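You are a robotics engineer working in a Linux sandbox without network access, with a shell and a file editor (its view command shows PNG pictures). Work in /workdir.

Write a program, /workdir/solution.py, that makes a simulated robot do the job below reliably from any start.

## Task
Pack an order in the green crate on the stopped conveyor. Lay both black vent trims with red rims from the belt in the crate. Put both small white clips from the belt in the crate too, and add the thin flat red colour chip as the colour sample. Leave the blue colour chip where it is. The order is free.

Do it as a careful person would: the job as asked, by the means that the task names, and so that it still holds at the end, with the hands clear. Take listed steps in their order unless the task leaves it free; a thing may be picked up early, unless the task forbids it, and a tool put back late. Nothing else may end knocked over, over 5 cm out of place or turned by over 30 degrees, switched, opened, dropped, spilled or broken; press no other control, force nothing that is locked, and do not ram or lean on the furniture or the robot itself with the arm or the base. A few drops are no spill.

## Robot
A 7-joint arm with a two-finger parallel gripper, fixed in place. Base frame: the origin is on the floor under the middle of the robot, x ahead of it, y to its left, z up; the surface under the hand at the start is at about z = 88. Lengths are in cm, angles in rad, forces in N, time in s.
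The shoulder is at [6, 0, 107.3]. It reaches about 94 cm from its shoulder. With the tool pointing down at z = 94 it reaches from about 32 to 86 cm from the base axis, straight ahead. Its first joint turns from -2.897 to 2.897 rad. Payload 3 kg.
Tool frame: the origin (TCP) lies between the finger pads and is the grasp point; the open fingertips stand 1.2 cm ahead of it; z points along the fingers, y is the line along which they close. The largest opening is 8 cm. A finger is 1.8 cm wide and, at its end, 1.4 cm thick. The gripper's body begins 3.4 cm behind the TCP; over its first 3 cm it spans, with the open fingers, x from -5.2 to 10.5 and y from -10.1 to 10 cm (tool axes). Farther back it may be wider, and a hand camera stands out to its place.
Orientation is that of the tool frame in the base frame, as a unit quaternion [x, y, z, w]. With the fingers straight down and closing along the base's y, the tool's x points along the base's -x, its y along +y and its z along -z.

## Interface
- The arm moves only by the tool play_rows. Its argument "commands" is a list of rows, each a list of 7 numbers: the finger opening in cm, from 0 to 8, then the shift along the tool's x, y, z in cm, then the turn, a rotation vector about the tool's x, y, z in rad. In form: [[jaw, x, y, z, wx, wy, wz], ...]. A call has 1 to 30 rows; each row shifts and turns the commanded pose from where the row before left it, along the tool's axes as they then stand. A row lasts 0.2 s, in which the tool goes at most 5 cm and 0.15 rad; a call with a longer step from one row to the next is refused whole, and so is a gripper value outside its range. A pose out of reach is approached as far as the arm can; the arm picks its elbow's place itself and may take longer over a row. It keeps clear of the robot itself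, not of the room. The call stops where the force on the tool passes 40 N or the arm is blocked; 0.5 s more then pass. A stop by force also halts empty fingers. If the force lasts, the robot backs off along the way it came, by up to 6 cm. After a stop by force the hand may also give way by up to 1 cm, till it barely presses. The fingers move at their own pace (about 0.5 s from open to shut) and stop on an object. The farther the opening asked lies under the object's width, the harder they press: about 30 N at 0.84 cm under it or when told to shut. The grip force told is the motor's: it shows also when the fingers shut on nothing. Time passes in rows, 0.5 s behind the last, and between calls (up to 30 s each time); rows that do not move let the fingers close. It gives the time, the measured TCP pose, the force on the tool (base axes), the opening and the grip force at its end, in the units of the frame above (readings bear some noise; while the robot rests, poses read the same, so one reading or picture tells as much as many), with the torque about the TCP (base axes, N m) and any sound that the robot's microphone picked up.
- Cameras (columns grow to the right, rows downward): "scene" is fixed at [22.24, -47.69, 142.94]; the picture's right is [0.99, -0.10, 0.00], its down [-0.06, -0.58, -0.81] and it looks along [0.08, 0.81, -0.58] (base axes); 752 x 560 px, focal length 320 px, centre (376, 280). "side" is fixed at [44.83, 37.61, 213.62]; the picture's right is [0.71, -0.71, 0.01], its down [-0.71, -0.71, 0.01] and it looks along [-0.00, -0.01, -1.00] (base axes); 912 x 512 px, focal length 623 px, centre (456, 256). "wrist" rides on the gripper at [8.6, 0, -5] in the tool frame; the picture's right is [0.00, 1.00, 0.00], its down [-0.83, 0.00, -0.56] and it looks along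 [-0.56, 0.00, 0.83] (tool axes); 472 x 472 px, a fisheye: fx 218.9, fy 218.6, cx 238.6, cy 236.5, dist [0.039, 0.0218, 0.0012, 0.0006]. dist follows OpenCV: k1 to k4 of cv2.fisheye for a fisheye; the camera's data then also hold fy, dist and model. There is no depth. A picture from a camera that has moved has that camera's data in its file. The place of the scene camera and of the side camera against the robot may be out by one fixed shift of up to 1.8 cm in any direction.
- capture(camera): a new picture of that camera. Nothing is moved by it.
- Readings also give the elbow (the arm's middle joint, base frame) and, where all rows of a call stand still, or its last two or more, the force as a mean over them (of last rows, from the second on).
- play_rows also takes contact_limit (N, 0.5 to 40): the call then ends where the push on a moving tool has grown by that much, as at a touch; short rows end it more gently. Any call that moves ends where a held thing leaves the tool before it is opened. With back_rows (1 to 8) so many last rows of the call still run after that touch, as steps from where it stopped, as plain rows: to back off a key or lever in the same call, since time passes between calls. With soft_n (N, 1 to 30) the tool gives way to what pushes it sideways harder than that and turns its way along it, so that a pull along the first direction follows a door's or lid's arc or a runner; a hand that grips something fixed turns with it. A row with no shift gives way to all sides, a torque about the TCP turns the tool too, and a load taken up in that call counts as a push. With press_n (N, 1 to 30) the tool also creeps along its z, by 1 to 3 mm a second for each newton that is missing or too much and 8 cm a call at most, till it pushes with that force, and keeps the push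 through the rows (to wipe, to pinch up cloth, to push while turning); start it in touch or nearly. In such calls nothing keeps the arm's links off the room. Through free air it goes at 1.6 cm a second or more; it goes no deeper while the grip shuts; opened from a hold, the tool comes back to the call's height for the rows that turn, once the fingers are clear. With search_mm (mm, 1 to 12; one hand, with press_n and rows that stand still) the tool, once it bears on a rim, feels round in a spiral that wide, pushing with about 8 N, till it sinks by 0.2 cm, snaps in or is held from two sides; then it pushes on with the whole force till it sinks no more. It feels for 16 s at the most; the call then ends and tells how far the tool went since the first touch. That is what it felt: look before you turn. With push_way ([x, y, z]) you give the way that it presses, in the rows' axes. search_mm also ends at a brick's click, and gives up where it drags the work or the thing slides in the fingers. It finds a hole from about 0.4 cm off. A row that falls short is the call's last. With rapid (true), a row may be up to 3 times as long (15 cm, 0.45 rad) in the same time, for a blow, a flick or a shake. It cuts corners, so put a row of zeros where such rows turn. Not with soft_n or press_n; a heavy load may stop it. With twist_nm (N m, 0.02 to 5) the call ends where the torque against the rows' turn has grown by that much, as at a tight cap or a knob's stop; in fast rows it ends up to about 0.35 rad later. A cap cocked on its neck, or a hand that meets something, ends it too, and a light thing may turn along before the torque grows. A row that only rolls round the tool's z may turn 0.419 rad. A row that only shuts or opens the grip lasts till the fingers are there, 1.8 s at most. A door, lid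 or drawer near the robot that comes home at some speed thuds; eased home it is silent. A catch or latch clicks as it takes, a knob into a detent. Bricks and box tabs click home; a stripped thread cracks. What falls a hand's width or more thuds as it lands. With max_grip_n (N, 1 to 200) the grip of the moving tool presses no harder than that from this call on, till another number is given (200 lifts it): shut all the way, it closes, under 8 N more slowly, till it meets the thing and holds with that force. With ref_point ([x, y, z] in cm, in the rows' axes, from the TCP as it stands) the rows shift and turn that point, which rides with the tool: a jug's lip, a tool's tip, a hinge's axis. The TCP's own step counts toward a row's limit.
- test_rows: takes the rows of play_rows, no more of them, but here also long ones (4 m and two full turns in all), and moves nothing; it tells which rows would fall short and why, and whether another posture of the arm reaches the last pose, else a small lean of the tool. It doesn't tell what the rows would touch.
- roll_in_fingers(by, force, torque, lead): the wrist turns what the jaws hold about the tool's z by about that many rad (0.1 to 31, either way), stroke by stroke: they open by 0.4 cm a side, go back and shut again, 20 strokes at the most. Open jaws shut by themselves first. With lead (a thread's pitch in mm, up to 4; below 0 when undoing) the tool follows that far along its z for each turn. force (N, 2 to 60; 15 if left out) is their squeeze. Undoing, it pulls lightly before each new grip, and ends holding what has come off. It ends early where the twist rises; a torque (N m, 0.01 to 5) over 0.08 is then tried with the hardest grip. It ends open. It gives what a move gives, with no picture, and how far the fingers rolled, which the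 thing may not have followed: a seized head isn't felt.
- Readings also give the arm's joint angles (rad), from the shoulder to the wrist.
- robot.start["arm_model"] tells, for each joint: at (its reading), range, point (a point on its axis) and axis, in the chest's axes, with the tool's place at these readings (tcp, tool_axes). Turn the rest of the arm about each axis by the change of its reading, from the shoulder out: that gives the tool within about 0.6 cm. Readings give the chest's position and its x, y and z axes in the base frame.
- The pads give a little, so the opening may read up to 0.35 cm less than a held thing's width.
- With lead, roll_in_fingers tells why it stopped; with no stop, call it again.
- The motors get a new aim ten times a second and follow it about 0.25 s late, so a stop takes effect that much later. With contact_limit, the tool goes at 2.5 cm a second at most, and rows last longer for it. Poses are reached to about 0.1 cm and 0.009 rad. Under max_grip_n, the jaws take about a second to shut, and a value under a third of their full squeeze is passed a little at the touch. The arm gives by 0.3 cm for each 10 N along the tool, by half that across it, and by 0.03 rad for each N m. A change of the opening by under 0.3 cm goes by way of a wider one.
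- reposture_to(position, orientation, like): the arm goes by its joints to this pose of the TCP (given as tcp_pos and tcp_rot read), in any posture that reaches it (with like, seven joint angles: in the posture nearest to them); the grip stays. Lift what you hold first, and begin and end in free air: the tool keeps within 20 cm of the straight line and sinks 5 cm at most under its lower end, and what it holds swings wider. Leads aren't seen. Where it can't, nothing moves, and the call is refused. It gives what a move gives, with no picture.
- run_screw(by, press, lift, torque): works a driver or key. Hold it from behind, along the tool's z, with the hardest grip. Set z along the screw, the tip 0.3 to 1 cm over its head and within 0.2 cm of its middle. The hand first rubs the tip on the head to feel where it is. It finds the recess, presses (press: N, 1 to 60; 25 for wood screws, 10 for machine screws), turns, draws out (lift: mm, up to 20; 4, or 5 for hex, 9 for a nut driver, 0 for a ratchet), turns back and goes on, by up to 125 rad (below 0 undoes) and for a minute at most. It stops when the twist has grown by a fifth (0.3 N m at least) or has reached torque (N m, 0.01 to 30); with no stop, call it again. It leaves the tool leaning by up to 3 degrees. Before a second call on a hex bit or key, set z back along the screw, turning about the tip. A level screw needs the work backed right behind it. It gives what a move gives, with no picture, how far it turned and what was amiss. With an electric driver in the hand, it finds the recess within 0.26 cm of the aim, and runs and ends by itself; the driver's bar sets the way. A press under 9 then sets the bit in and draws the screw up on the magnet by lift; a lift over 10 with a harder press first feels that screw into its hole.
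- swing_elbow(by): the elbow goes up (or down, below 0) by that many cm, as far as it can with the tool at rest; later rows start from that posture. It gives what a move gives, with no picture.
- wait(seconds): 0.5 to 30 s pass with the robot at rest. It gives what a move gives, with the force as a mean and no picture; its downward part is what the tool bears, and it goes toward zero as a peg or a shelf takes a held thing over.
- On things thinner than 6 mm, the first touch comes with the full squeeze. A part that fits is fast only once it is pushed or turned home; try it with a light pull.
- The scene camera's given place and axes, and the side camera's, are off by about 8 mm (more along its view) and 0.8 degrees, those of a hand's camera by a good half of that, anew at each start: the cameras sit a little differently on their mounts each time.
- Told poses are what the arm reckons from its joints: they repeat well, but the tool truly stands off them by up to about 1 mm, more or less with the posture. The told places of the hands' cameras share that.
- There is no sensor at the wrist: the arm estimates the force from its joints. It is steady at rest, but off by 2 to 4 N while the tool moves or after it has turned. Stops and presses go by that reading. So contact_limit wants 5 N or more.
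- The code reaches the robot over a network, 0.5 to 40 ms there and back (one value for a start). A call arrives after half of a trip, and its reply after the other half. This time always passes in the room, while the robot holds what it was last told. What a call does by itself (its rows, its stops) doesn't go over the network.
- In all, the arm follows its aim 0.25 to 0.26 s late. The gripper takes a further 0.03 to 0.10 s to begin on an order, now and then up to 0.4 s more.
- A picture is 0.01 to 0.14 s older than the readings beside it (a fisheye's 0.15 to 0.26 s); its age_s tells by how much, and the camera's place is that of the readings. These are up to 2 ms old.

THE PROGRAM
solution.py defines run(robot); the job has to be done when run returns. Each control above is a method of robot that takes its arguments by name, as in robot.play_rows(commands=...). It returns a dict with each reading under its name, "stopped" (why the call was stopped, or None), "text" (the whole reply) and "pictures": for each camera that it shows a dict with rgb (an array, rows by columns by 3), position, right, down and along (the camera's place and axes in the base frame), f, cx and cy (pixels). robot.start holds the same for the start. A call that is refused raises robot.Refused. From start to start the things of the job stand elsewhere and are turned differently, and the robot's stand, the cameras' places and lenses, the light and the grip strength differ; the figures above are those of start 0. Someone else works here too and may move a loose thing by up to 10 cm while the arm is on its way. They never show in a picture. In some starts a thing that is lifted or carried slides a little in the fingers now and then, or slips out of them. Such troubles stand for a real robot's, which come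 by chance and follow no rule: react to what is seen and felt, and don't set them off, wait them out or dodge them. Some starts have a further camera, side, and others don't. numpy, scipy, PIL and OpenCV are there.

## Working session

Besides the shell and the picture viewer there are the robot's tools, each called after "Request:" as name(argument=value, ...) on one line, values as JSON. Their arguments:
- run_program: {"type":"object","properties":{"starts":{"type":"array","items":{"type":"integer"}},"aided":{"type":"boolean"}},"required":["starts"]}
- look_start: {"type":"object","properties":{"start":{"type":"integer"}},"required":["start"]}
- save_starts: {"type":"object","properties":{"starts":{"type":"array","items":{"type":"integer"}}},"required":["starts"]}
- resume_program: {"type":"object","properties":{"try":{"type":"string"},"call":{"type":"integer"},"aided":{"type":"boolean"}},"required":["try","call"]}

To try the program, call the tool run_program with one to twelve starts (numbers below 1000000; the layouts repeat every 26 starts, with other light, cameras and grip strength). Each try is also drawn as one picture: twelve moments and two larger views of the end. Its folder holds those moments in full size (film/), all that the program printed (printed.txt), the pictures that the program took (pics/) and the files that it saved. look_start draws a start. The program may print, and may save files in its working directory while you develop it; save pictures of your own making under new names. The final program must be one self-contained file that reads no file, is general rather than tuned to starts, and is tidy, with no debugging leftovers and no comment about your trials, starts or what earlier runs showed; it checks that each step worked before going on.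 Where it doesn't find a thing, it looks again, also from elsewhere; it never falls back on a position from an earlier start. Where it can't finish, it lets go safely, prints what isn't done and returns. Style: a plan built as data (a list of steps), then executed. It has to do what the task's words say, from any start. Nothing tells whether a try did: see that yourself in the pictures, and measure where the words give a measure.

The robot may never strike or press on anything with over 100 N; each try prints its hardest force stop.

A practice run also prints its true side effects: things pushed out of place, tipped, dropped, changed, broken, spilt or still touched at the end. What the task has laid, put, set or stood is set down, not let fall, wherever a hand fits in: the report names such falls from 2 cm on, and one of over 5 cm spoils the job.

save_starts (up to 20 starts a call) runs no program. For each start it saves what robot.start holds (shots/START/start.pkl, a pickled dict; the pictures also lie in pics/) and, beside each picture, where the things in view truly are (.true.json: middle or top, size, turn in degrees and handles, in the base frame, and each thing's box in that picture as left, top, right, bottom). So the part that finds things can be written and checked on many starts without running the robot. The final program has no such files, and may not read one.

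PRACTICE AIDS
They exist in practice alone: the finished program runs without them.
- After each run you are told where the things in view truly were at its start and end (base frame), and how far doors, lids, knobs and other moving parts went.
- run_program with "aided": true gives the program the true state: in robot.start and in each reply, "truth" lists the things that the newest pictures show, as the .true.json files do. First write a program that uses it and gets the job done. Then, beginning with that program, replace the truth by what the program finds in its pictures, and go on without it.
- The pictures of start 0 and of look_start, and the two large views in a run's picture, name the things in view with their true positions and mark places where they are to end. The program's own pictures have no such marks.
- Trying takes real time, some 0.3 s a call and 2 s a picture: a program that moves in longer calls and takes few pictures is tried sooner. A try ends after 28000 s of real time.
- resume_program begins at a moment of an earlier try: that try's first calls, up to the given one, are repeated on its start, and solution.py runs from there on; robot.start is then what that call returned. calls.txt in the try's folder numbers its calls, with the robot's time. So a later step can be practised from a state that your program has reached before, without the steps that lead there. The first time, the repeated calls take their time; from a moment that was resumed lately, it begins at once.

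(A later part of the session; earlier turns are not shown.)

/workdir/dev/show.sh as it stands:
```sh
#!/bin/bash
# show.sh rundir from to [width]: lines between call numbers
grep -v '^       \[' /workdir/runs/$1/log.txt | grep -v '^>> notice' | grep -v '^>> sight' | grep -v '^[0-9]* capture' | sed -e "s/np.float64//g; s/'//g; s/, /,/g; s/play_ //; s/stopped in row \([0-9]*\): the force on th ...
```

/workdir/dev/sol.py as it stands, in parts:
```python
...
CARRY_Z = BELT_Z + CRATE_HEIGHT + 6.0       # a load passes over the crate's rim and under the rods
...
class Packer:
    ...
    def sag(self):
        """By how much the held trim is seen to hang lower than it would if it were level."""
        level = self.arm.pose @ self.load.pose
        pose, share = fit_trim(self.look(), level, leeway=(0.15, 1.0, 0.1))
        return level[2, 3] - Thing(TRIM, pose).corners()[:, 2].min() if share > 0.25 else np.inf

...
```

```bash
cd /workdir/dev
./show.sh 015_start79 20 130 | grep -v '^   crate' | grep -v -e '^>> look_at' -e '^>> lay' -e '^>> pack' | cut -c1-125 | grep -B3 -A7 -E 'trouble' | head -90
```

```text
27 1  t64 [69.18,8.65,106.1] F [-0.4,-0.8,-0.7] gap 2.66 0.1   
28 8  t66 [69.08,8.84,92.88] F [-0.1,-0.5,0.0] gap 2.66 0.0   
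29 5 9 t68 [69.06,8.69,90.87] F [0.4,0.7,0.1] gap 2.66 0.0 TOUCH5
!! trouble take the arm was stopped (TOUCH5
30 8  t70 [69.15,8.73,106.07] F [1.5,-1.2,-1.1] gap 2.66 0.1   
>> take vent trim[58.94  9.54]
31 2  t72 [69.16,8.72,106.04] F [1.5,-1.2,-0.7] gap 2.66 0.0   
32 27  t78 [69.27,8.71,106.06] F [-3.9,-2.5,2.1] gap 2.66 0.0   
33 swing 0  t79 [69.26,8.7,106.06] F [-3.9,-2.1,2.4] gap 2.66 0.0   
   things [(vent ,59.14,9.49,-90.7),(vent ,56.52,40.58,82.5),(red c,63.37,24.6,69.6),(blue ,64.17,59.72,90.9),(white,47.98,54
35 1  t80 [69.34,8.76,105.93] F [-3.4,-2.2,2.6] gap 2.66 0.0   
--
57 8 5.5 t133 [67.1,40.6,89.81] F [-0.3,-0.9,1.7] gap 2.69 0.0 TOUCH8
58 2  t134 [67.05,40.6,89.84] F [-2.4,-1.2,1.2] gap 1.29 22.9   
59 16  t136 [67.15,40.62,96.35] F [-2.0,1.7,-1.7] gap 0.0 18.0 stopped in row 8: the held thing left the tool; the commanded 
!! trouble take the arm was stopped (stopped in row 8: the held thing left the tool)
60 11  t139 [67.11,40.5,105.94] F [-1.2,-1.8,-2.0] gap 0.0 18.4   
>> note_loss cpu32
61 2  t140 [67.11,40.5,105.94] F [-1.2,-1.8,-1.7] gap 2.69 0.1   
62 9  t142 [56.6,40.32,125.01] F [1.6,-0.1,-1.2] gap 2.69 0.0   
   things [(vent ,56.53,40.45,82.1),(red c,63.35,24.56,70.1),(blue ,64.07,59.5,90.8),(white,55.25,28.13,0.0),(white,47.96,54.
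64 21  t148 [58.44,-42.47,125.04] F [2.0,0.7,-2.6] gap 2.69 0.0   
>> take vent trim[56.53 40.45]
--
>> sag cpu35
   -> 0.15
76 16  t172 [66.67,4.93,106.25] F [-0.4,-0.7,-2.1] gap 0.0 17.9 stopped in row 16: the held thing left the tool; the commande
!! trouble lay the arm was stopped (stopped in row 16: the held thing left the tool)
>> note_loss cpu36
77 2  t173 [66.66,4.93,106.25] F [-0.2,-1.0,-2.1] gap 2.69 0.1   
78 17  t177 [59.07,0.48,124.95] F [3.0,2.1,-4.9] gap 2.69 0.0   
   things [(vent ,63.21,3.48,106.5),(red c,63.35,24.85,68.8),(blue ,64.05,60.01,92.9),(white,55.25,28.4,0.0),(white,47.96,54.
80 9  t181 [68.24,-25.35,124.86] F [2.9,2.3,-5.8] gap 2.69 0.1   
>> take vent trim[63.21  3.48]
82 2  t183 [68.23,-25.33,124.89] F [2.9,2.2,-6.1] gap 2.69 0.1   
--
123 2  t284 [48.02,54.64,89.58] F [1.3,0.5,-0.4] gap 0.94 22.8   
124 16  t288 [48.1,54.67,106.01] F [0.2,-1.3,-2.4] gap 0.94 22.6   
125 19  t291 [53.25,35.93,106.08] F [-1.4,-0.1,-1.8] gap 0.0 18.2 stopped in row 11: the held thing left the tool; the comman
!! trouble lay the arm was stopped (stopped in row 11: the held thing left the tool)
>> note_loss cpu45
126 2  t292 [53.04,36.19,106.04] F [-1.3,-0.3,-1.9] gap 5.0 0.1   
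127 18  t296 [54.88,37.17,124.95] F [3.0,1.3,-5.0] gap 5.0 0.0   
   things [(red c,63.42,24.59,69.9),(blue ,64.16,59.54,91.1),(white,50.61,42.08,0.0)]
>> take white clip[50.61 42.08] None
129 2  t298 [54.88,37.17,124.92] F [3.3,0.8,-4.8] gap 5.0 0.1   
130 22  t303 [50.61,42.04,105.92] F [-1.6,-0.9,-1.1] gap 5.0 0.0   
```

```bash
cd /workdir/dev; grep -h -A1 -E '^>> (spot_in|sag)' ../runs/015_start*/log.txt | grep -v '^--' | paste - - | cut -c1-90 | uniq | head -50; ./show.sh 015_start112 120 165 | cut -c1-125 | grep -B8 -A12 'slipped' | head -40
```

```text
>> sag cpu29	32 capture 12 [('clip', [35.2, 36.9, 89.1], -55.0, 0), ('crate', [88.4, 4.4, 
>> sag cpu34	60 capture 16 [('clip', [35.2, 36.9, 89.1], -55.0, 0), ('crate', [74.7, 15.5,
>> spot_in_crate cpu35 vent trim[72.76 12.96]	   -> 1.0
>> sag cpu38	79 capture 19 [('clip', [35.2, 36.9, 89.1], -55.0, 0), ('crate', [74.7, 15.5,
>> spot_in_crate cpu39 vent trim[72.83 12.68]	   -> 1.0
>> spot_in_crate cpu42 white clip[80.62 25.29]	   -> 1.0
>> spot_in_crate cpu45 white clip[72.25 12.83]	   -> 0.0
>> spot_in_crate cpu50 red chip[72.08 12.92]	   -> 0.0
>> spot_in_crate cpu50 vent trim[72.08 12.96]	   -> 1.0
>> spot_in_crate cpu51 white clip[80.26 25.1 ]	   -> 1.0
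>> spot_in_crate cpu52 white clip[72.08 12.86]	   -> 0.0
>> spot_in_crate cpu52 red chip[71.95 13.03]	   -> 0.0
>> spot_in_crate cpu52 white clip[72.08 12.99]	   -> 0.0
>> spot_in_crate cpu53 red chip[71.95 13.16]	   -> 0.0
>> spot_in_crate cpu53 white clip[72.36 12.75]	   -> 0.0
>> spot_in_crate cpu53 red chip[72.23 12.91]	   -> 0.0
>> spot_in_crate cpu54 white clip[71.95 12.37]	   -> 0.0
>> spot_in_crate cpu54 red chip[71.82 12.54]	   -> 0.0
>> spot_in_crate cpu72 vent trim[72.12 12.96]	   -> 1.0
>> spot_in_crate cpu73 white clip[80.38 25.08]	   -> 1.0
>> spot_in_crate cpu73 white clip[72.03 12.93]	   -> 0.0
>> spot_in_crate cpu73 red chip[71.9 13.1]	   -> 0.0
>> spot_in_crate cpu74 white clip[71.59 13.57]	   -> 0.0
>> spot_in_crate cpu74 red chip[71.45 13.73]	   -> 0.0
>> spot_in_crate cpu74 white clip[71.56 12.48]	   -> 0.0
>> spot_in_crate cpu75 red chip[71.43 12.65]	   -> 0.0
>> spot_in_crate cpu76 white clip[72.21 12.46]	   -> 0.0
>> spot_in_crate cpu76 red chip[72.08 12.63]	   -> 0.0
>> spot_in_crate cpu92 vent trim[72.37 12.5 ]	   -> 0.0
>> spot_in_crate cpu92 white clip[80.51 24.71]	   -> 1.0
>> spot_in_crate cpu93 white clip[72.17 12.62]	   -> 0.0
>> spot_in_crate cpu93 red chip[72.04 12.79]	   -> 0.0
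>> spot_in_crate cpu93 vent trim[71.82 12.94]	   -> 1.0
>> spot_in_crate cpu94 white clip[71.62 13.07]	   -> 0.0
>> spot_in_crate cpu94 red chip[71.49 13.24]	   -> 0.0
>> spot_in_crate cpu95 white clip[72.76 13.89]	   -> 0.0
>> spot_in_crate cpu95 red chip[72.63 14.07]	   -> 0.0
>> spot_in_crate cpu96 white clip[72.88 13.59]	   -> 0.0
>> spot_in_crate cpu96 red chip[72.76 13.77]	   -> 0.0
>> sag cpu28	41 capture 13 [('clip', [55.3, 28.3, 89.1], 5.0, 0), ('crate', [62.2, -36.3, 
>> spot_in_crate cpu29 vent trim[ 59.34 -38.77]	   -> 1.0
>> sag cpu35	75 capture 19 [('clip', [55.3, 28.3, 89.1], 5.0, 0), ('crate', [62.2, -36.3, 
>> sag cpu39	90 capture 23 [('clip', [55.3, 28.3, 89.1], 5.0, 0), ('crate', [62.2, -36.3, 
>> spot_in_crate cpu40 vent trim[ 59.08 -38.79]	   -> 1.0
>> spot_in_crate cpu43 white clip[ 71.67 -29.84]	   -> 1.0
>> spot_in_crate cpu48 white clip[ 69.71 -26.03]	   -> 1.0
>> spot_in_crate cpu51 red chip[ 58.64 -38.76]	   -> 0.0
>> spot_in_crate cpu51 vent trim[ 58.88 -38.74]	   -> 1.0
>> spot_in_crate cpu52 white clip[ 71.64 -29.52]	   -> 1.0
>> spot_in_crate cpu52 white clip[ 69.74 -25.83]	   -> 1.0
125 13  t320 [49.76,54.92,106.16] F [1.3,-0.5,1.3] gap 7.36 0.0   
   things [(red c,50.06,54.95,34.4),(blue ,21.57,76.15,135.4)]
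127 1  t322 [50.07,54.92,105.95] F [1.0,0.7,1.2] gap 7.36 0.1   
128 8  t324 [50.04,54.98,92.24] F [-0.1,0.3,0.3] gap 7.36 0.1   
129 5 9 t326 [50.02,54.97,89.68] F [1.0,1.8,-0.2] gap 7.36 0.1   
130 7 5.5 t328 [50.1,54.99,89.21] F [0.2,0.8,-0.2] gap 7.39 0.3 TOUCH7
131 2  t329 [50.07,54.95,89.23] F [-1.0,-0.4,-1.8] gap 5.38 26.7   
132 16  t333 [50.12,55.02,105.88] F [-0.5,-0.6,0.0] gap 0.0 18.7 stopped in row 16: the held thing left the tool; the command
!! trouble take the red chip has slipped
>> note_loss cpu46
133 2  t335 [50.12,55.02,105.88] F [-0.2,-0.3,-0.2] gap 7.42 0.1   
134 18  t339 [47.63,51.89,125.04] F [-1.0,-4.6,1.4] gap 7.42 0.0   
   things [(red c,50.1,55.21,34.8),(blue ,21.61,76.14,135.9)]
>> pack red chip 1 1
>> take red chip[50.1  55.21] None
136 2  t341 [47.61,51.93,125.0] F [-1.0,-3.4,1.7] gap 7.42 0.0   
137 18  t345 [50.05,55.11,105.98] F [-0.5,-1.7,0.5] gap 7.42 0.1   
   things [(red c,50.17,55.08,34.3),(blue ,21.61,76.14,135.9)]
139 1  t347 [50.19,55.13,105.98] F [0.2,-1.0,0.5] gap 7.42 0.1   
140 8  t349 [50.14,55.05,92.21] F [-0.7,-2.1,-1.0] gap 7.42 0.2   
141 5 9 t350 [50.21,55.02,89.84] F [0.2,1.0,2.3] gap 7.42 0.0   
```

```bash
cd /workdir/dev; wc -l p*.py; cat mk.sh
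```

```text
   98 p1_head.py
  201 p2_view.py
  180 p3_find.py
  231 p4_room.py
  204 p5_plan.py
   95 p6_arm.py
  414 p7_job.py
 1423 total
#!/bin/bash
# mk.sh: sol.py ; mk.sh dbg: solution.py with logging ; mk.sh final: clean solution.py
cd /workdir/dev; cat p[0-9]*_*.py > sol.py
[ "$1" = dbg ] && cat sol.py dbg.py > ../solution.py
[ "$1" = final ] && cp sol.py ../solution.py
python3 -c "import sol"
```

```bash
cd /workdir/dev; cat p1_head.py p2_view.py
```

```text
"""Packs two vent trims, two clips and the red colour chip into the green crate.

Lengths are in cm and angles in rad, in the robot's base frame unless said otherwise.
"""
from contextlib import suppress
from dataclasses import dataclass, field, replace
from functools import partial
from itertools import product

import cv2
import numpy as np
from scipy.optimize import least_squares
from scipy.spatial.transform import Rotation

# ---------------------------------------------------------------- shapes of the things
BELT_Z = 88.0
BELT_HALF = 19.25                       # half the width between the two bright rails
CHIP_HALF = np.array([2.75, 4.25])
CLIP_RADIUS = 1.1
FINGERTIP = 1.2                         # ahead of the tool's origin

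# A trim in its own frame: the middle line of its red rim, and its outline with the tabs.
RIM_LINE = np.array([(5.0, 9.96), (-3.1, 10.4), (-3.85, 10.0), (-4.15, 8.85), (-5.27, 3.5), (-5.35, 1.9),
                     (-5.08, -2.3), (-4.4, -4.6), (-1.55, -10.2), (-0.96, -10.6), (7.04, -10.0)])
RIM_Z = 1.45
TRIM_OUTLINE = np.array([(6.6, 12.9), (-4.0, 12.9), (-8.3, 6.6), (-8.3, -2.4), (-1.9, -13), (8.3, -13), (8.3, -9.5)])

# The crate's outside as (height, half length, half width, corner radius), and its inside.
CRATE_SLICES = ((0.0, 18.7, 13.7, 1.5), (10.4, 19.8, 14.8, 2.2), (11.9, 19.8, 14.8, 2.2))
CRATE_HALF = np.array([20.0, 15.0])
CRATE_INNER = np.array([18.25, 13.25])
CRATE_HEIGHT, CRATE_FLOOR = 12.0, 0.4

# The guide rods that reach across the belt from posts at its near side.
ROD_Z, ROD_RADIUS, POST_TOP = 109.4, 0.9, 118.5
ROD_FROM, ROD_SLEEVE, ROD_TO = -23.5, -6.0, 13.5


def turn2(angle):
    c, s = np.cos(angle), np.sin(angle)
    return np.array([[c, -s], [s, c]])


def heading(angle):
    return np.stack([np.cos(angle), np.sin(angle)], -1)


def wrap(angle, period=2 * np.pi):
    return (angle + period / 2) % period - period / 2


def at_height(xy, z):
    xy = np.asarray(xy, float)
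    return np.concatenate([xy, np.broadcast_to(np.asarray(z, float)[..., None], xy.shape[:-1] + (1,))], -1)


def unit(vectors):
    return vectors / np.linalg.norm(vectors, axis=-1, keepdims=True)


def square_to(vectors, axis):
    """The direction of the part of the vectors that is square to the axis."""
    return unit(vectors - np.sum(vectors * axis, -1, keepdims=True) * axis)


def box_distance(points, half):
    """Signed distance from points to a box about the origin."""
    d = np.abs(points) - half
    return np.linalg.norm(np.maximum(d, 0), axis=-1) + np.minimum(d.max(-1), 0)


def along_line(corners, step):
    """Evenly spread points on a polyline."""
    lengths = np.append(0, np.cumsum(np.linalg.norm(np.diff(corners, axis=0), axis=1)))
    spots = np.linspace(0, lengths[-1], int(np.ceil(lengths[-1] / step)) + 1)
    return np.stack([np.interp(spots, lengths, column) for column in np.transpose(corners)], -1)


def rigid(place, axes):
    """A pose (or many) as a 4 x 4 matrix."""
    pose = np.zeros(np.broadcast_shapes(np.shape(place)[:-1], np.shape(axes)[:-2]) + (4, 4))
    pose[..., :3, :3], pose[..., :3, 3], pose[..., 3, 3] = axes, place, 1
    return pose


def lying(x, y, yaw, z=BELT_Z):
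    """The pose of a thing that lies level; its frame's origin is on its underside."""
    return rigid([x, y, z], Rotation.from_rotvec([0, 0, yaw]).as_matrix())


def carried(pose, points):
    """Points given in a pose's frame, in the base frame."""
    return np.asarray(points, float) @ np.swapaxes(pose[..., :3, :3], -1, -2) + pose[..., None, :3, 3]


def yaw_of(pose):
    return np.arctan2(pose[..., 1, 0], pose[..., 0, 0])


# ---------------------------------------------------------------- pictures
class View:
    """A picture with its camera. mount is a correction (shift, turn) in the camera's axes."""

    def __init__(self, picture, mount=np.zeros(6)):
        self.rgb = np.asarray(picture["rgb"], np.float32)
        self.told_place = np.array(picture["position"], float)
        axes = np.array([picture["right"], picture["down"], picture["along"]], float).T
        self.told_axes = Rotation.from_matrix(axes).as_matrix()
        self.focal = np.array([picture["f"], picture.get("fy", picture["f"])])
        self.centre = np.array([picture["cx"], picture["cy"]])
        self.fisheye = np.array(picture["dist"], float) if picture.get("model") == "fisheye" else None
        self.remount(mount)
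        self.lit, self.usable = self._masks()

    def remount(self, mount):
        self.place = self.told_place + self.told_axes @ mount[:3]
        self.axes = self.told_axes @ Rotation.from_rotvec(mount[3:]).as_matrix()

    def _masks(self):
        """The pixels within the border and the lens's rim, and of those the ones clear of the fingers."""
        height, width = self.rgb.shape[:2]
        v, u = np.mgrid[:height, :width]
        lit = (u > 1) & (v > 1) & (u < width - 2) & (v < height - 2)
        if self.fisheye is None:
            return lit, lit
        x, y = (u - self.centre[0]) / self.focal[0], (v - self.centre[1]) / self.focal[1]
        lit &= (np.hypot(x, y) < 1.17) & (y < 0.62)
        return lit, lit & (y < np.where(np.abs(x) < 0.24, 0.5, 0.21))

    def _bend(self, angle):
        return angle * (1 + sum(k * angle ** (2 * i + 2) for i, k in enumerate(self.fisheye)))

    def pixels(self, points):
        local = (np.asarray(points, float) - self.place) @ self.axes
        if self.fisheye is None:
            flat = local[..., :2] / np.maximum(local[..., 2:], 1e-3)
        else:
            off = np.linalg.norm(local[..., :2], axis=-1, keepdims=True) + 1e-9
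            flat = local[..., :2] / off * self._bend(np.arctan2(off, local[..., 2:]))
        return np.clip(flat * self.focal + self.centre, -1e4, 1e4)

    def rays(self, pixels):
        flat = (np.asarray(pixels, float) - self.centre) / self.focal
        off = np.linalg.norm(flat, axis=-1, keepdims=True) + 1e-9
        if self.fisheye is None:
            angle = np.arctan(off)
        else:
            table = np.linspace(0, 1.6, 800)
            angle = np.interp(off, self._bend(table), table)
        return np.concatenate([flat / off * np.sin(angle), np.cos(angle)], -1) @ self.axes.T

    def on_plane(self, pixels, z):
        """Where the pixels' rays meet the level plane at height z."""
        rays = self.rays(pixels)
        fall = np.minimum(rays[..., 2:], -1e-3)
        return self.place[:2] + rays[..., :2] * (z - self.place[2]) / fall

    def sample(self, image, points, mask=None):
        """The image's values where the points are seen, and whether they are in view."""
        where = self.pixels(points).astype(np.float32)
        grid = where.reshape(-1, where.shape[-2], 2)
        values = cv2.remap(image, grid, None, cv2.INTER_LINEAR)
        mask = self.usable if mask is None else mask
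        seen = cv2.remap(mask.astype(np.uint8), grid, None, cv2.INTER_NEAREST) > 0
        return values.reshape(where.shape[:-1] + image.shape[2:]), seen.reshape(where.shape[:-1])

    def excess(self, channel):
        """By how many grey levels a colour channel stands above both others."""
        return self.rgb[..., channel] - np.delete(self.rgb, channel, -1).max(-1)

    def purity(self, channel):
        """The same as a share of the channel's own value, hence nearly free of the light."""
        smooth = cv2.GaussianBlur(self.rgb, (0, 0), 0.8)
        return (smooth[..., channel] - np.delete(smooth, channel, -1).max(-1)) / (smooth[..., channel] + 10)


RED, GREEN, BLUE = range(3)


def blobs(mask, least):
    """The connected parts of a mask, each as an array of (column, row) pixels."""
    count, labels, stats, _ = cv2.connectedComponentsWithStats(mask.astype(np.uint8))
    return [np.argwhere(labels == i)[:, ::-1] for i in range(1, count) if stats[i, cv2.CC_STAT_AREA] >= least]


@dataclass
class Belt:
    """The belt's middle line: it lies this far from the base, in the direction of facing."""
    facing: float
    distance: float

    def local(self, xy):
        """(across, along) the belt; across counts away from the robot, along to its left."""
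        return np.asarray(xy)[..., :2] @ turn2(self.facing) - [self.distance, 0]

    def world(self, across, along):
        return np.stack(np.broadcast_arrays(across + self.distance, along), -1) @ turn2(self.facing).T

    def holds(self, xy, margin=0.0):
        across, along = np.moveaxis(self.local(xy), -1, 0)
        return (np.abs(across) < BELT_HALF - margin) & (np.abs(along) < 115)


def find_belt(views, facings, step):
    """The dark band between two bright rails that fits the views best, and how well it does."""
    images = [cv2.GaussianBlur(np.log(v.rgb.min(-1) + 12), (0, 0), 0.7) for v in views]
    out, along = np.arange(10, 115, step), np.arange(-70, 71, 2.0)
    width, reach = round(2 * BELT_HALF / step), round(0.75 / step + 0.01)
    best = (None, 0.0)
    for facing in facings:
        points = at_height(Belt(facing, 0).world(out[:, None], along), BELT_Z)
        score = 0
        for view, image in zip(views, images):
            values, seen = view.sample(image, points)
            rise = np.clip(np.roll(values, -reach, 0) - np.roll(values, reach, 0), -0.8, 0.8)
            rise = (rise * (np.roll(seen, -reach, 0) & np.roll(seen, reach, 0))).mean(1)
            score = score + np.maximum(-rise[:-width], 0) + np.maximum(rise[width:], 0)
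        score = np.convolve(score, np.ones(2 * reach - 1) / (2 * reach - 1), "same") / len(views)
        if score.max() > best[1]:
            best = (Belt(facing, out[score.argmax()] + BELT_HALF), score.max())
    return best


def chip_outlines(view, colour, belt, z=BELT_Z + 0.15):
    """The four corners, in pixels, of each whole chip of that colour in the view."""
    found = []
    for blob in blobs((view.purity(colour) > 0.22) & view.usable, 40):
        flat = view.on_plane(blob, z).astype(np.float32)
        middle, size, angle = cv2.minAreaRect(flat)
        if not belt.holds(middle, -1) or np.abs(np.sort(size) - 2 * CHIP_HALF).max() > 1.8:
            continue
        yaw = np.radians(angle) + (np.pi / 2 if size[0] > size[1] else 0)
        corners = fit_rectangle(view, view.excess(colour), np.array(middle), yaw, np.sort(size) / 2, z)
        if corners is not None:
            found.append(view.pixels(at_height(corners, z)))
    return found


def fit_rectangle(view, image, middle, yaw, half, z):
    """Corners of a chip from straight lines through its four edges, or None if it isn't one."""
    across, along, lines = np.linspace(-1.1, 1.1, 45), np.linspace(-0.8, 0.8, 17), []
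    for side in range(4):
        out, sideways = heading(yaw + side * np.pi / 2), heading(yaw + (side + 1) * np.pi / 2)
        spots = along * half[1 - side % 2]
        points = middle + (half[side % 2] + across[:, None]) * out + spots[:, None, None] * sideways
        values, seen = view.sample(image, at_height(points, z))
        inside, outside = values[:, :6].mean(1), values[:, -6:].mean(1)
        good = seen.all(1) & (inside - outside > max(20, 0.5 * np.max(inside - outside)))
        if good.sum() < 8:
            return None
        share = (values[good] - outside[good, None]) / (inside - outside)[good, None]
        edge = half[side % 2] + across[0] + (np.clip(2 * share - 0.5, 0, 1).sum(1) - 0.5) * (across[1] - across[0])
        slope, offset = np.polyfit(spots[good], edge, 1)
        if np.std(edge - offset - slope * spots[good]) > 0.12:
            return None
        lines.append((out - slope * sideways, offset))
    corners = middle + np.array([np.linalg.solve([a[0], b[0]], [a[1], b[1]])
                                 for a, b in zip(lines, lines[1:] + lines[:1])])
    sides = np.linalg.norm(corners - np.roll(corners, 1, 0), axis=1)
    return corners if np.abs(sides - 2 * CHIP_HALF[[1, 0, 1, 0]]).max() < 0.9 else None


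def chip_pose(corners):
    """Middle and yaw (of the short sides) of a chip with these corners."""
    long_way = corners[0] - corners[3] + corners[1] - corners[2]
    return np.append(corners.mean(0), np.arctan2(long_way[1], long_way[0]) - np.pi / 2)


def fit_mount(views, belt):
    """The hand camera's mount under which each chip stays put from view to view, and the misfit."""
    sightings = [(view, colour, outline) for view in views for colour in (RED, BLUE)
                 for outline in chip_outlines(view, colour, belt)]
    if len(sightings) < 5:
        return None, np.inf

    def poses(mount):
        for view in views:
            view.remount(mount)
        return np.array([chip_pose(view.on_plane(outline, BELT_Z + 0.15)) for view, _, outline in sightings])

    start, places, which = poses(np.zeros(6)), [], []
    for (_, colour, _), pose in zip(sightings, start):
        near = [i for i, (c, p) in enumerate(places) if c == colour and np.linalg.norm(p[:2] - pose[:2]) < 3]
        which.append(near[0] if near else len(places))
        places += [] if near else [(colour, pose)]
    ranges = np.array([np.sum((at_height(p[:2], BELT_Z) - v.place) ** 2) / (v.place[2] - BELT_Z)
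                       for (v, _, _), p in zip(sightings, start)])
    noise = (0.03 + 0.001 * ranges)[:, None] * [1, 1, 0.2]

    def misfit(x):
        miss = poses(x[:6]) - x[6:].reshape(-1, 3)[which]
        miss[:, 2] = wrap(miss[:, 2], np.pi)
        return np.append(miss / noise, x[:6] / [0.4, 0.4, 0.8, 0.008, 0.008, 0.008])

    x = np.append(np.zeros(6), [p for _, p in places])
    for loss in ("soft_l1", "cauchy"):
        x = least_squares(misfit, x, loss=loss, f_scale=2.0, x_scale="jac").x
    return x[:6], np.median(np.abs(misfit(x)[:-6]))
```

```bash
cd /workdir/dev; cat p3_find.py
```

```text
RIM_POINTS = along_line(RIM_LINE, 0.7)[1:-1]
RIM_NORMALS = unit(np.gradient(RIM_POINTS, axis=0) @ turn2(np.pi / 2))


def belt_map(view, image, belt, z, cell):
    """The image laid out flat over the belt at height z: values, what is seen, and the grid."""
    reach = 20 + 0.8 * (view.place[2] - z)
    grid = belt.world(np.arange(-28, 28, cell)[:, None], belt.local(view.place)[1] + np.arange(-reach, reach, cell))
    return *view.sample(image, at_height(grid, z)), grid


def find_chips(colour, view, belt, z=BELT_Z):
    """The poses of the chips of that colour that lie at about that height."""
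    return [lying(*chip_pose(view.on_plane(outline, z + 0.15)), z)
            for outline in chip_outlines(view, colour, belt, z + 0.15)]


def find_clips(view, belt, z=BELT_Z):
    """The poses of the clips: light, compact spots of the right size on a darker ground."""
    cell = 0.15
    light, seen, grid = belt_map(view, 75 * np.log(view.rgb.min(-1) / 10 + 1), belt, z + 0.4, cell)
    light = cv2.GaussianBlur(light, (0, 0), 0.8)
    rise = (light - cv2.medianBlur(light.astype(np.uint8), 45)) / 75
    rise[~belt.holds(grid, 0.7)] = 0
    peak = cv2.dilate(rise, np.ones((17, 17), np.uint8))
    spots = cv2.morphologyEx((rise > np.maximum(0.4 * peak, 0.1)).astype(np.uint8), cv2.MORPH_CLOSE, np.ones((3, 3)))
    whole, found = cv2.erode(seen.astype(np.uint8), np.ones((9, 9), np.uint8)), []
    for columns, rows in map(np.transpose, blobs(spots, 1.3 / cell ** 2)):
        hull = cv2.convexHull(grid[rows, columns].astype(np.float32))
        (narrow, wide), moments = np.sort(cv2.minAreaRect(hull)[1]), cv2.moments(hull)
        if not 1.45 < narrow < 2.7:
            continue
        middle = np.array([moments["m10"], moments["m01"]]) / moments["m00"]
        slant = np.linalg.norm(middle - view.place[:2]) / (view.place[2] - z)
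        fits = 1.8 < wide < 3.0 + 1.2 * slant and len(rows) * cell ** 2 > 0.62 * moments["m00"]
        if fits and slant < 1.2 and whole[rows, columns].all() and is_white_spot(view, middle, z + 0.4):
            found.append(lying(*middle, 0, z))
    return found


def is_white_spot(view, middle, z):
    rings = middle + np.array([0.7, 2.0])[:, None, None] * heading(np.arange(24) * np.pi / 12)
    inner, outer = view.sample(view.rgb, at_height(rings, z))[0]
    colour, ground = np.percentile(inner, 70, axis=0), np.percentile(outer.min(-1), 60)
    return colour.min() > max(100, 0.68 * colour.max(), 1.25 * ground)


def find_trims(view, belt, z=BELT_Z):
    """The poses of the trims that lie face up at about that height."""
    cell, size = 0.5, 28
    red, seen, grid = belt_map(view, np.clip(view.purity(RED) * 4 - 0.8, 0, 1), belt, z + RIM_Z, cell)
    red = cv2.GaussianBlur(red * (seen & belt.holds(grid, -5)), (0, 0), 0.7)
    yaws, scores = np.radians(np.arange(0, 360, 5)), []
    for yaw in yaws:
        kernel = np.zeros((2 * size + 1,) * 2, np.float32)
        for offset, weight in ((0, 1), (1.8, -0.5), (-1.8, -0.5)):
            cells = np.round((RIM_POINTS + offset * RIM_NORMALS) @ turn2(yaw - belt.facing).T / cell).astype(int)
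            np.add.at(kernel, tuple(cells.T + size), weight / len(RIM_POINTS))
        scores.append(cv2.filter2D(red, -1, kernel, borderType=cv2.BORDER_CONSTANT))
    best, which, found = np.max(scores, 0), np.argmax(scores, 0), []
    while best.max() > 0.3:
        at = np.unravel_index(best.argmax(), best.shape)
        pose, share = fit_trim(view, lying(*grid[at], yaws[which[at]], z))
        if share > 0.65:
            found.append(pose)
        best[np.linalg.norm(grid - grid[at], axis=-1) < (11 if share > 0.65 else 4)] = 0
    return found


def fit_trim(view, pose, leeway=(5, 0.03, 0.002)):
    """Draws a trim's pose onto the red rim in the view; also gives the share of the rim that fits.

    leeway tells how far its place, its height and its tilt may be from those of the given pose.
    """
    image = cv2.GaussianBlur(view.excess(RED), (0, 0), 0.6) / (view.rgb[..., RED] + 40)
    rim, middle = at_height(RIM_POINTS, RIM_Z), np.array([0, 0, RIM_Z])

    def moved(x):
        axes = Rotation.from_rotvec(x[3:]).as_matrix()
        return pose @ rigid(x[:3] + middle - axes @ middle, axes)

    def misfit(x):
        miss = np.sum((carried(moved(x), rim[index]) - spots) * normals[index], 1)
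        return np.append(miss / 0.12, x / np.take([*leeway, leeway[0] / 10], [0, 0, 1, 2, 2, 3]))

    x = np.zeros(6)
    for reach in (2.4, 1.6, 1.4):
        across, points = np.linspace(-reach, reach, 41), carried(moved(x), rim)
        normals = unit(np.cross(np.gradient(points, axis=0), points - view.place))
        values, seen = view.sample(image, points[:, None] + across[:, None] * normals[:, None], view.lit)
        offsets = {}
        for i, row in enumerate(values):
            band = np.flatnonzero(row > 0.45 * row.max())
            whole = row.max() > 0.2 and 0 < band[0] and band[-1] < len(row) - 1
            if whole and seen[i, band[0] - 1:band[-1] + 2].all() and 0.5 < np.ptp(across[band]) < 2.0:
                offsets[i] = across[band[[0, -1]]].mean()
        if len(offsets) < 10:
            return pose, 0.0
        index = list(offsets)
        spots = points[index] + np.array(list(offsets.values()))[:, None] * normals[index]
        x = least_squares(misfit, x, loss="soft_l1", x_scale="jac").x
    return moved(x), np.sum(np.abs(misfit(x)[:-6]) < 2.5) / len(rim)


def crate_border(view):
    """Rays along the border of what is crate green in the view; the rim is paler than the walls."""
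    purity = view.purity(GREEN) * view.usable
    walls = cv2.morphologyEx((purity > 0.22).astype(np.uint8), cv2.MORPH_OPEN, np.ones((3, 3), np.uint8))
    green = cv2.dilate(walls, cv2.getStructuringElement(cv2.MORPH_ELLIPSE, (13, 13))) * (purity > 0.12)
    inner = cv2.erode(view.usable.astype(np.uint8), np.ones((7, 7), np.uint8))
    contours = [c[:, 0] for c in cv2.findContours(green, cv2.RETR_EXTERNAL, cv2.CHAIN_APPROX_NONE)[0]
                if cv2.contourArea(c) > 300]
    border = np.concatenate(contours + [np.zeros((0, 2), int)])[::3]
    rays = view.rays(border[inner[border[:, 1], border[:, 0]] > 0])
    return rays[rays[:, 2] < -0.35]


def fit_crate(views, belt, guess=None):
    """The crate's pose from its outline in the views, and how many of its sides bear that out."""
    borders = [crate_border(view) for view in views]
    eyes = np.concatenate([np.tile(view.place, (len(rays), 1)) for view, rays in zip(views, borders)])
    rays = np.concatenate(borders)
    hits = np.array([eyes[:, :2] + rays[:, :2] * (BELT_Z + z - eyes[:, 2:]) / rays[:, 2:] for z, *_ in CRATE_SLICES])
    hits = hits[:, belt.holds(hits[-1], -10)]
    if hits.shape[1] < 40:
        return None, 0
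    halves, radii = np.array(CRATE_SLICES)[:, None, 1:3], np.array(CRATE_SLICES)[:, 3:]

    def misfit(x):
        return (box_distance((hits - x[:2]) @ turn2(x[2]), halves - radii[..., None]) - radii).min(0)

    def settle(x):
        for scale in (3.0, 0.8, 0.25):
            fit = least_squares(misfit, x, loss="cauchy", f_scale=scale, x_scale=[1, 1, 0.05], max_nfev=25)
            x = fit.x
        return fit.cost, x

    starts = [np.append(np.median(hits[-1], 0), yaw) for yaw in np.arange(8) * np.pi / 8]
    starts += [] if guess is None else [np.append(guess[:2, 3], yaw_of(guess))]
    x = min(map(settle, starts), key=lambda fit: fit[0])[1]
    local = ((hits[-1] - x[:2]) @ turn2(x[2]))[np.abs(misfit(x)) < 0.5]
    sides = sum(np.sum((sign * local[:, axis] > CRATE_HALF[axis] - 6) &
                       (np.abs(local[:, 1 - axis]) < CRATE_HALF[1 - axis] - 5)) >= 6
                for axis in (0, 1) for sign in (-1, 1))
    return lying(*x), sides


def rod_evidence(views, belt, along):
    """For each place along the belt, how clearly a rod's dark sleeve crosses over it there."""
    grid = belt.world(np.arange(ROD_SLEEVE + 1.5, ROD_TO - 1.5, 0.5)[:, None], along)
    cell, total, weight = along[1] - along[0], 0, 0.5
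    for view in views:
        shade, seen = view.sample(np.log(view.rgb.max(-1) + 10), at_height(grid, ROD_Z))
        slant = np.linalg.norm(at_height(grid, ROD_Z)[0] - view.place, axis=-1) / (view.place[2] - ROD_Z)
        half = np.round(ROD_RADIUS * np.hypot(1, (along - belt.local(view.place)[1]) / (view.place[2] - ROD_Z))
                        / cell).astype(int)
        at = np.arange(len(along))

        def beside(image, cells):
            return image[:, np.clip(at + cells, 0, len(along) - 1)]

        edge = round(0.45 / cell)
        steps = [beside(shade, side * (half + edge)) - beside(shade, side * (half - edge)) for side in (-1, 1)]
        good = beside(seen, half + edge) & beside(seen, -half - edge) & (slant < 3)
        total = total + (np.clip(np.minimum(*steps), -0.2, 0.6) * good).mean(0)
        weight = weight + good.mean(0)
    return total / weight


def find_rods(views, belt):
    """The places along the belt at which rods cross it."""
    along = np.arange(-110, 110, 0.15)
    evidence, found = np.convolve(rod_evidence(views, belt, along), np.ones(5) / 5, "same"), []
    while evidence.max() > 0.12:
        near = np.abs(along - along[evidence.argmax()]) < 6
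        found.append(np.average(along[near], weights=np.maximum(evidence[near] - 0.7 * evidence.max(), 0)))
        evidence[near] = 0
    return found
```

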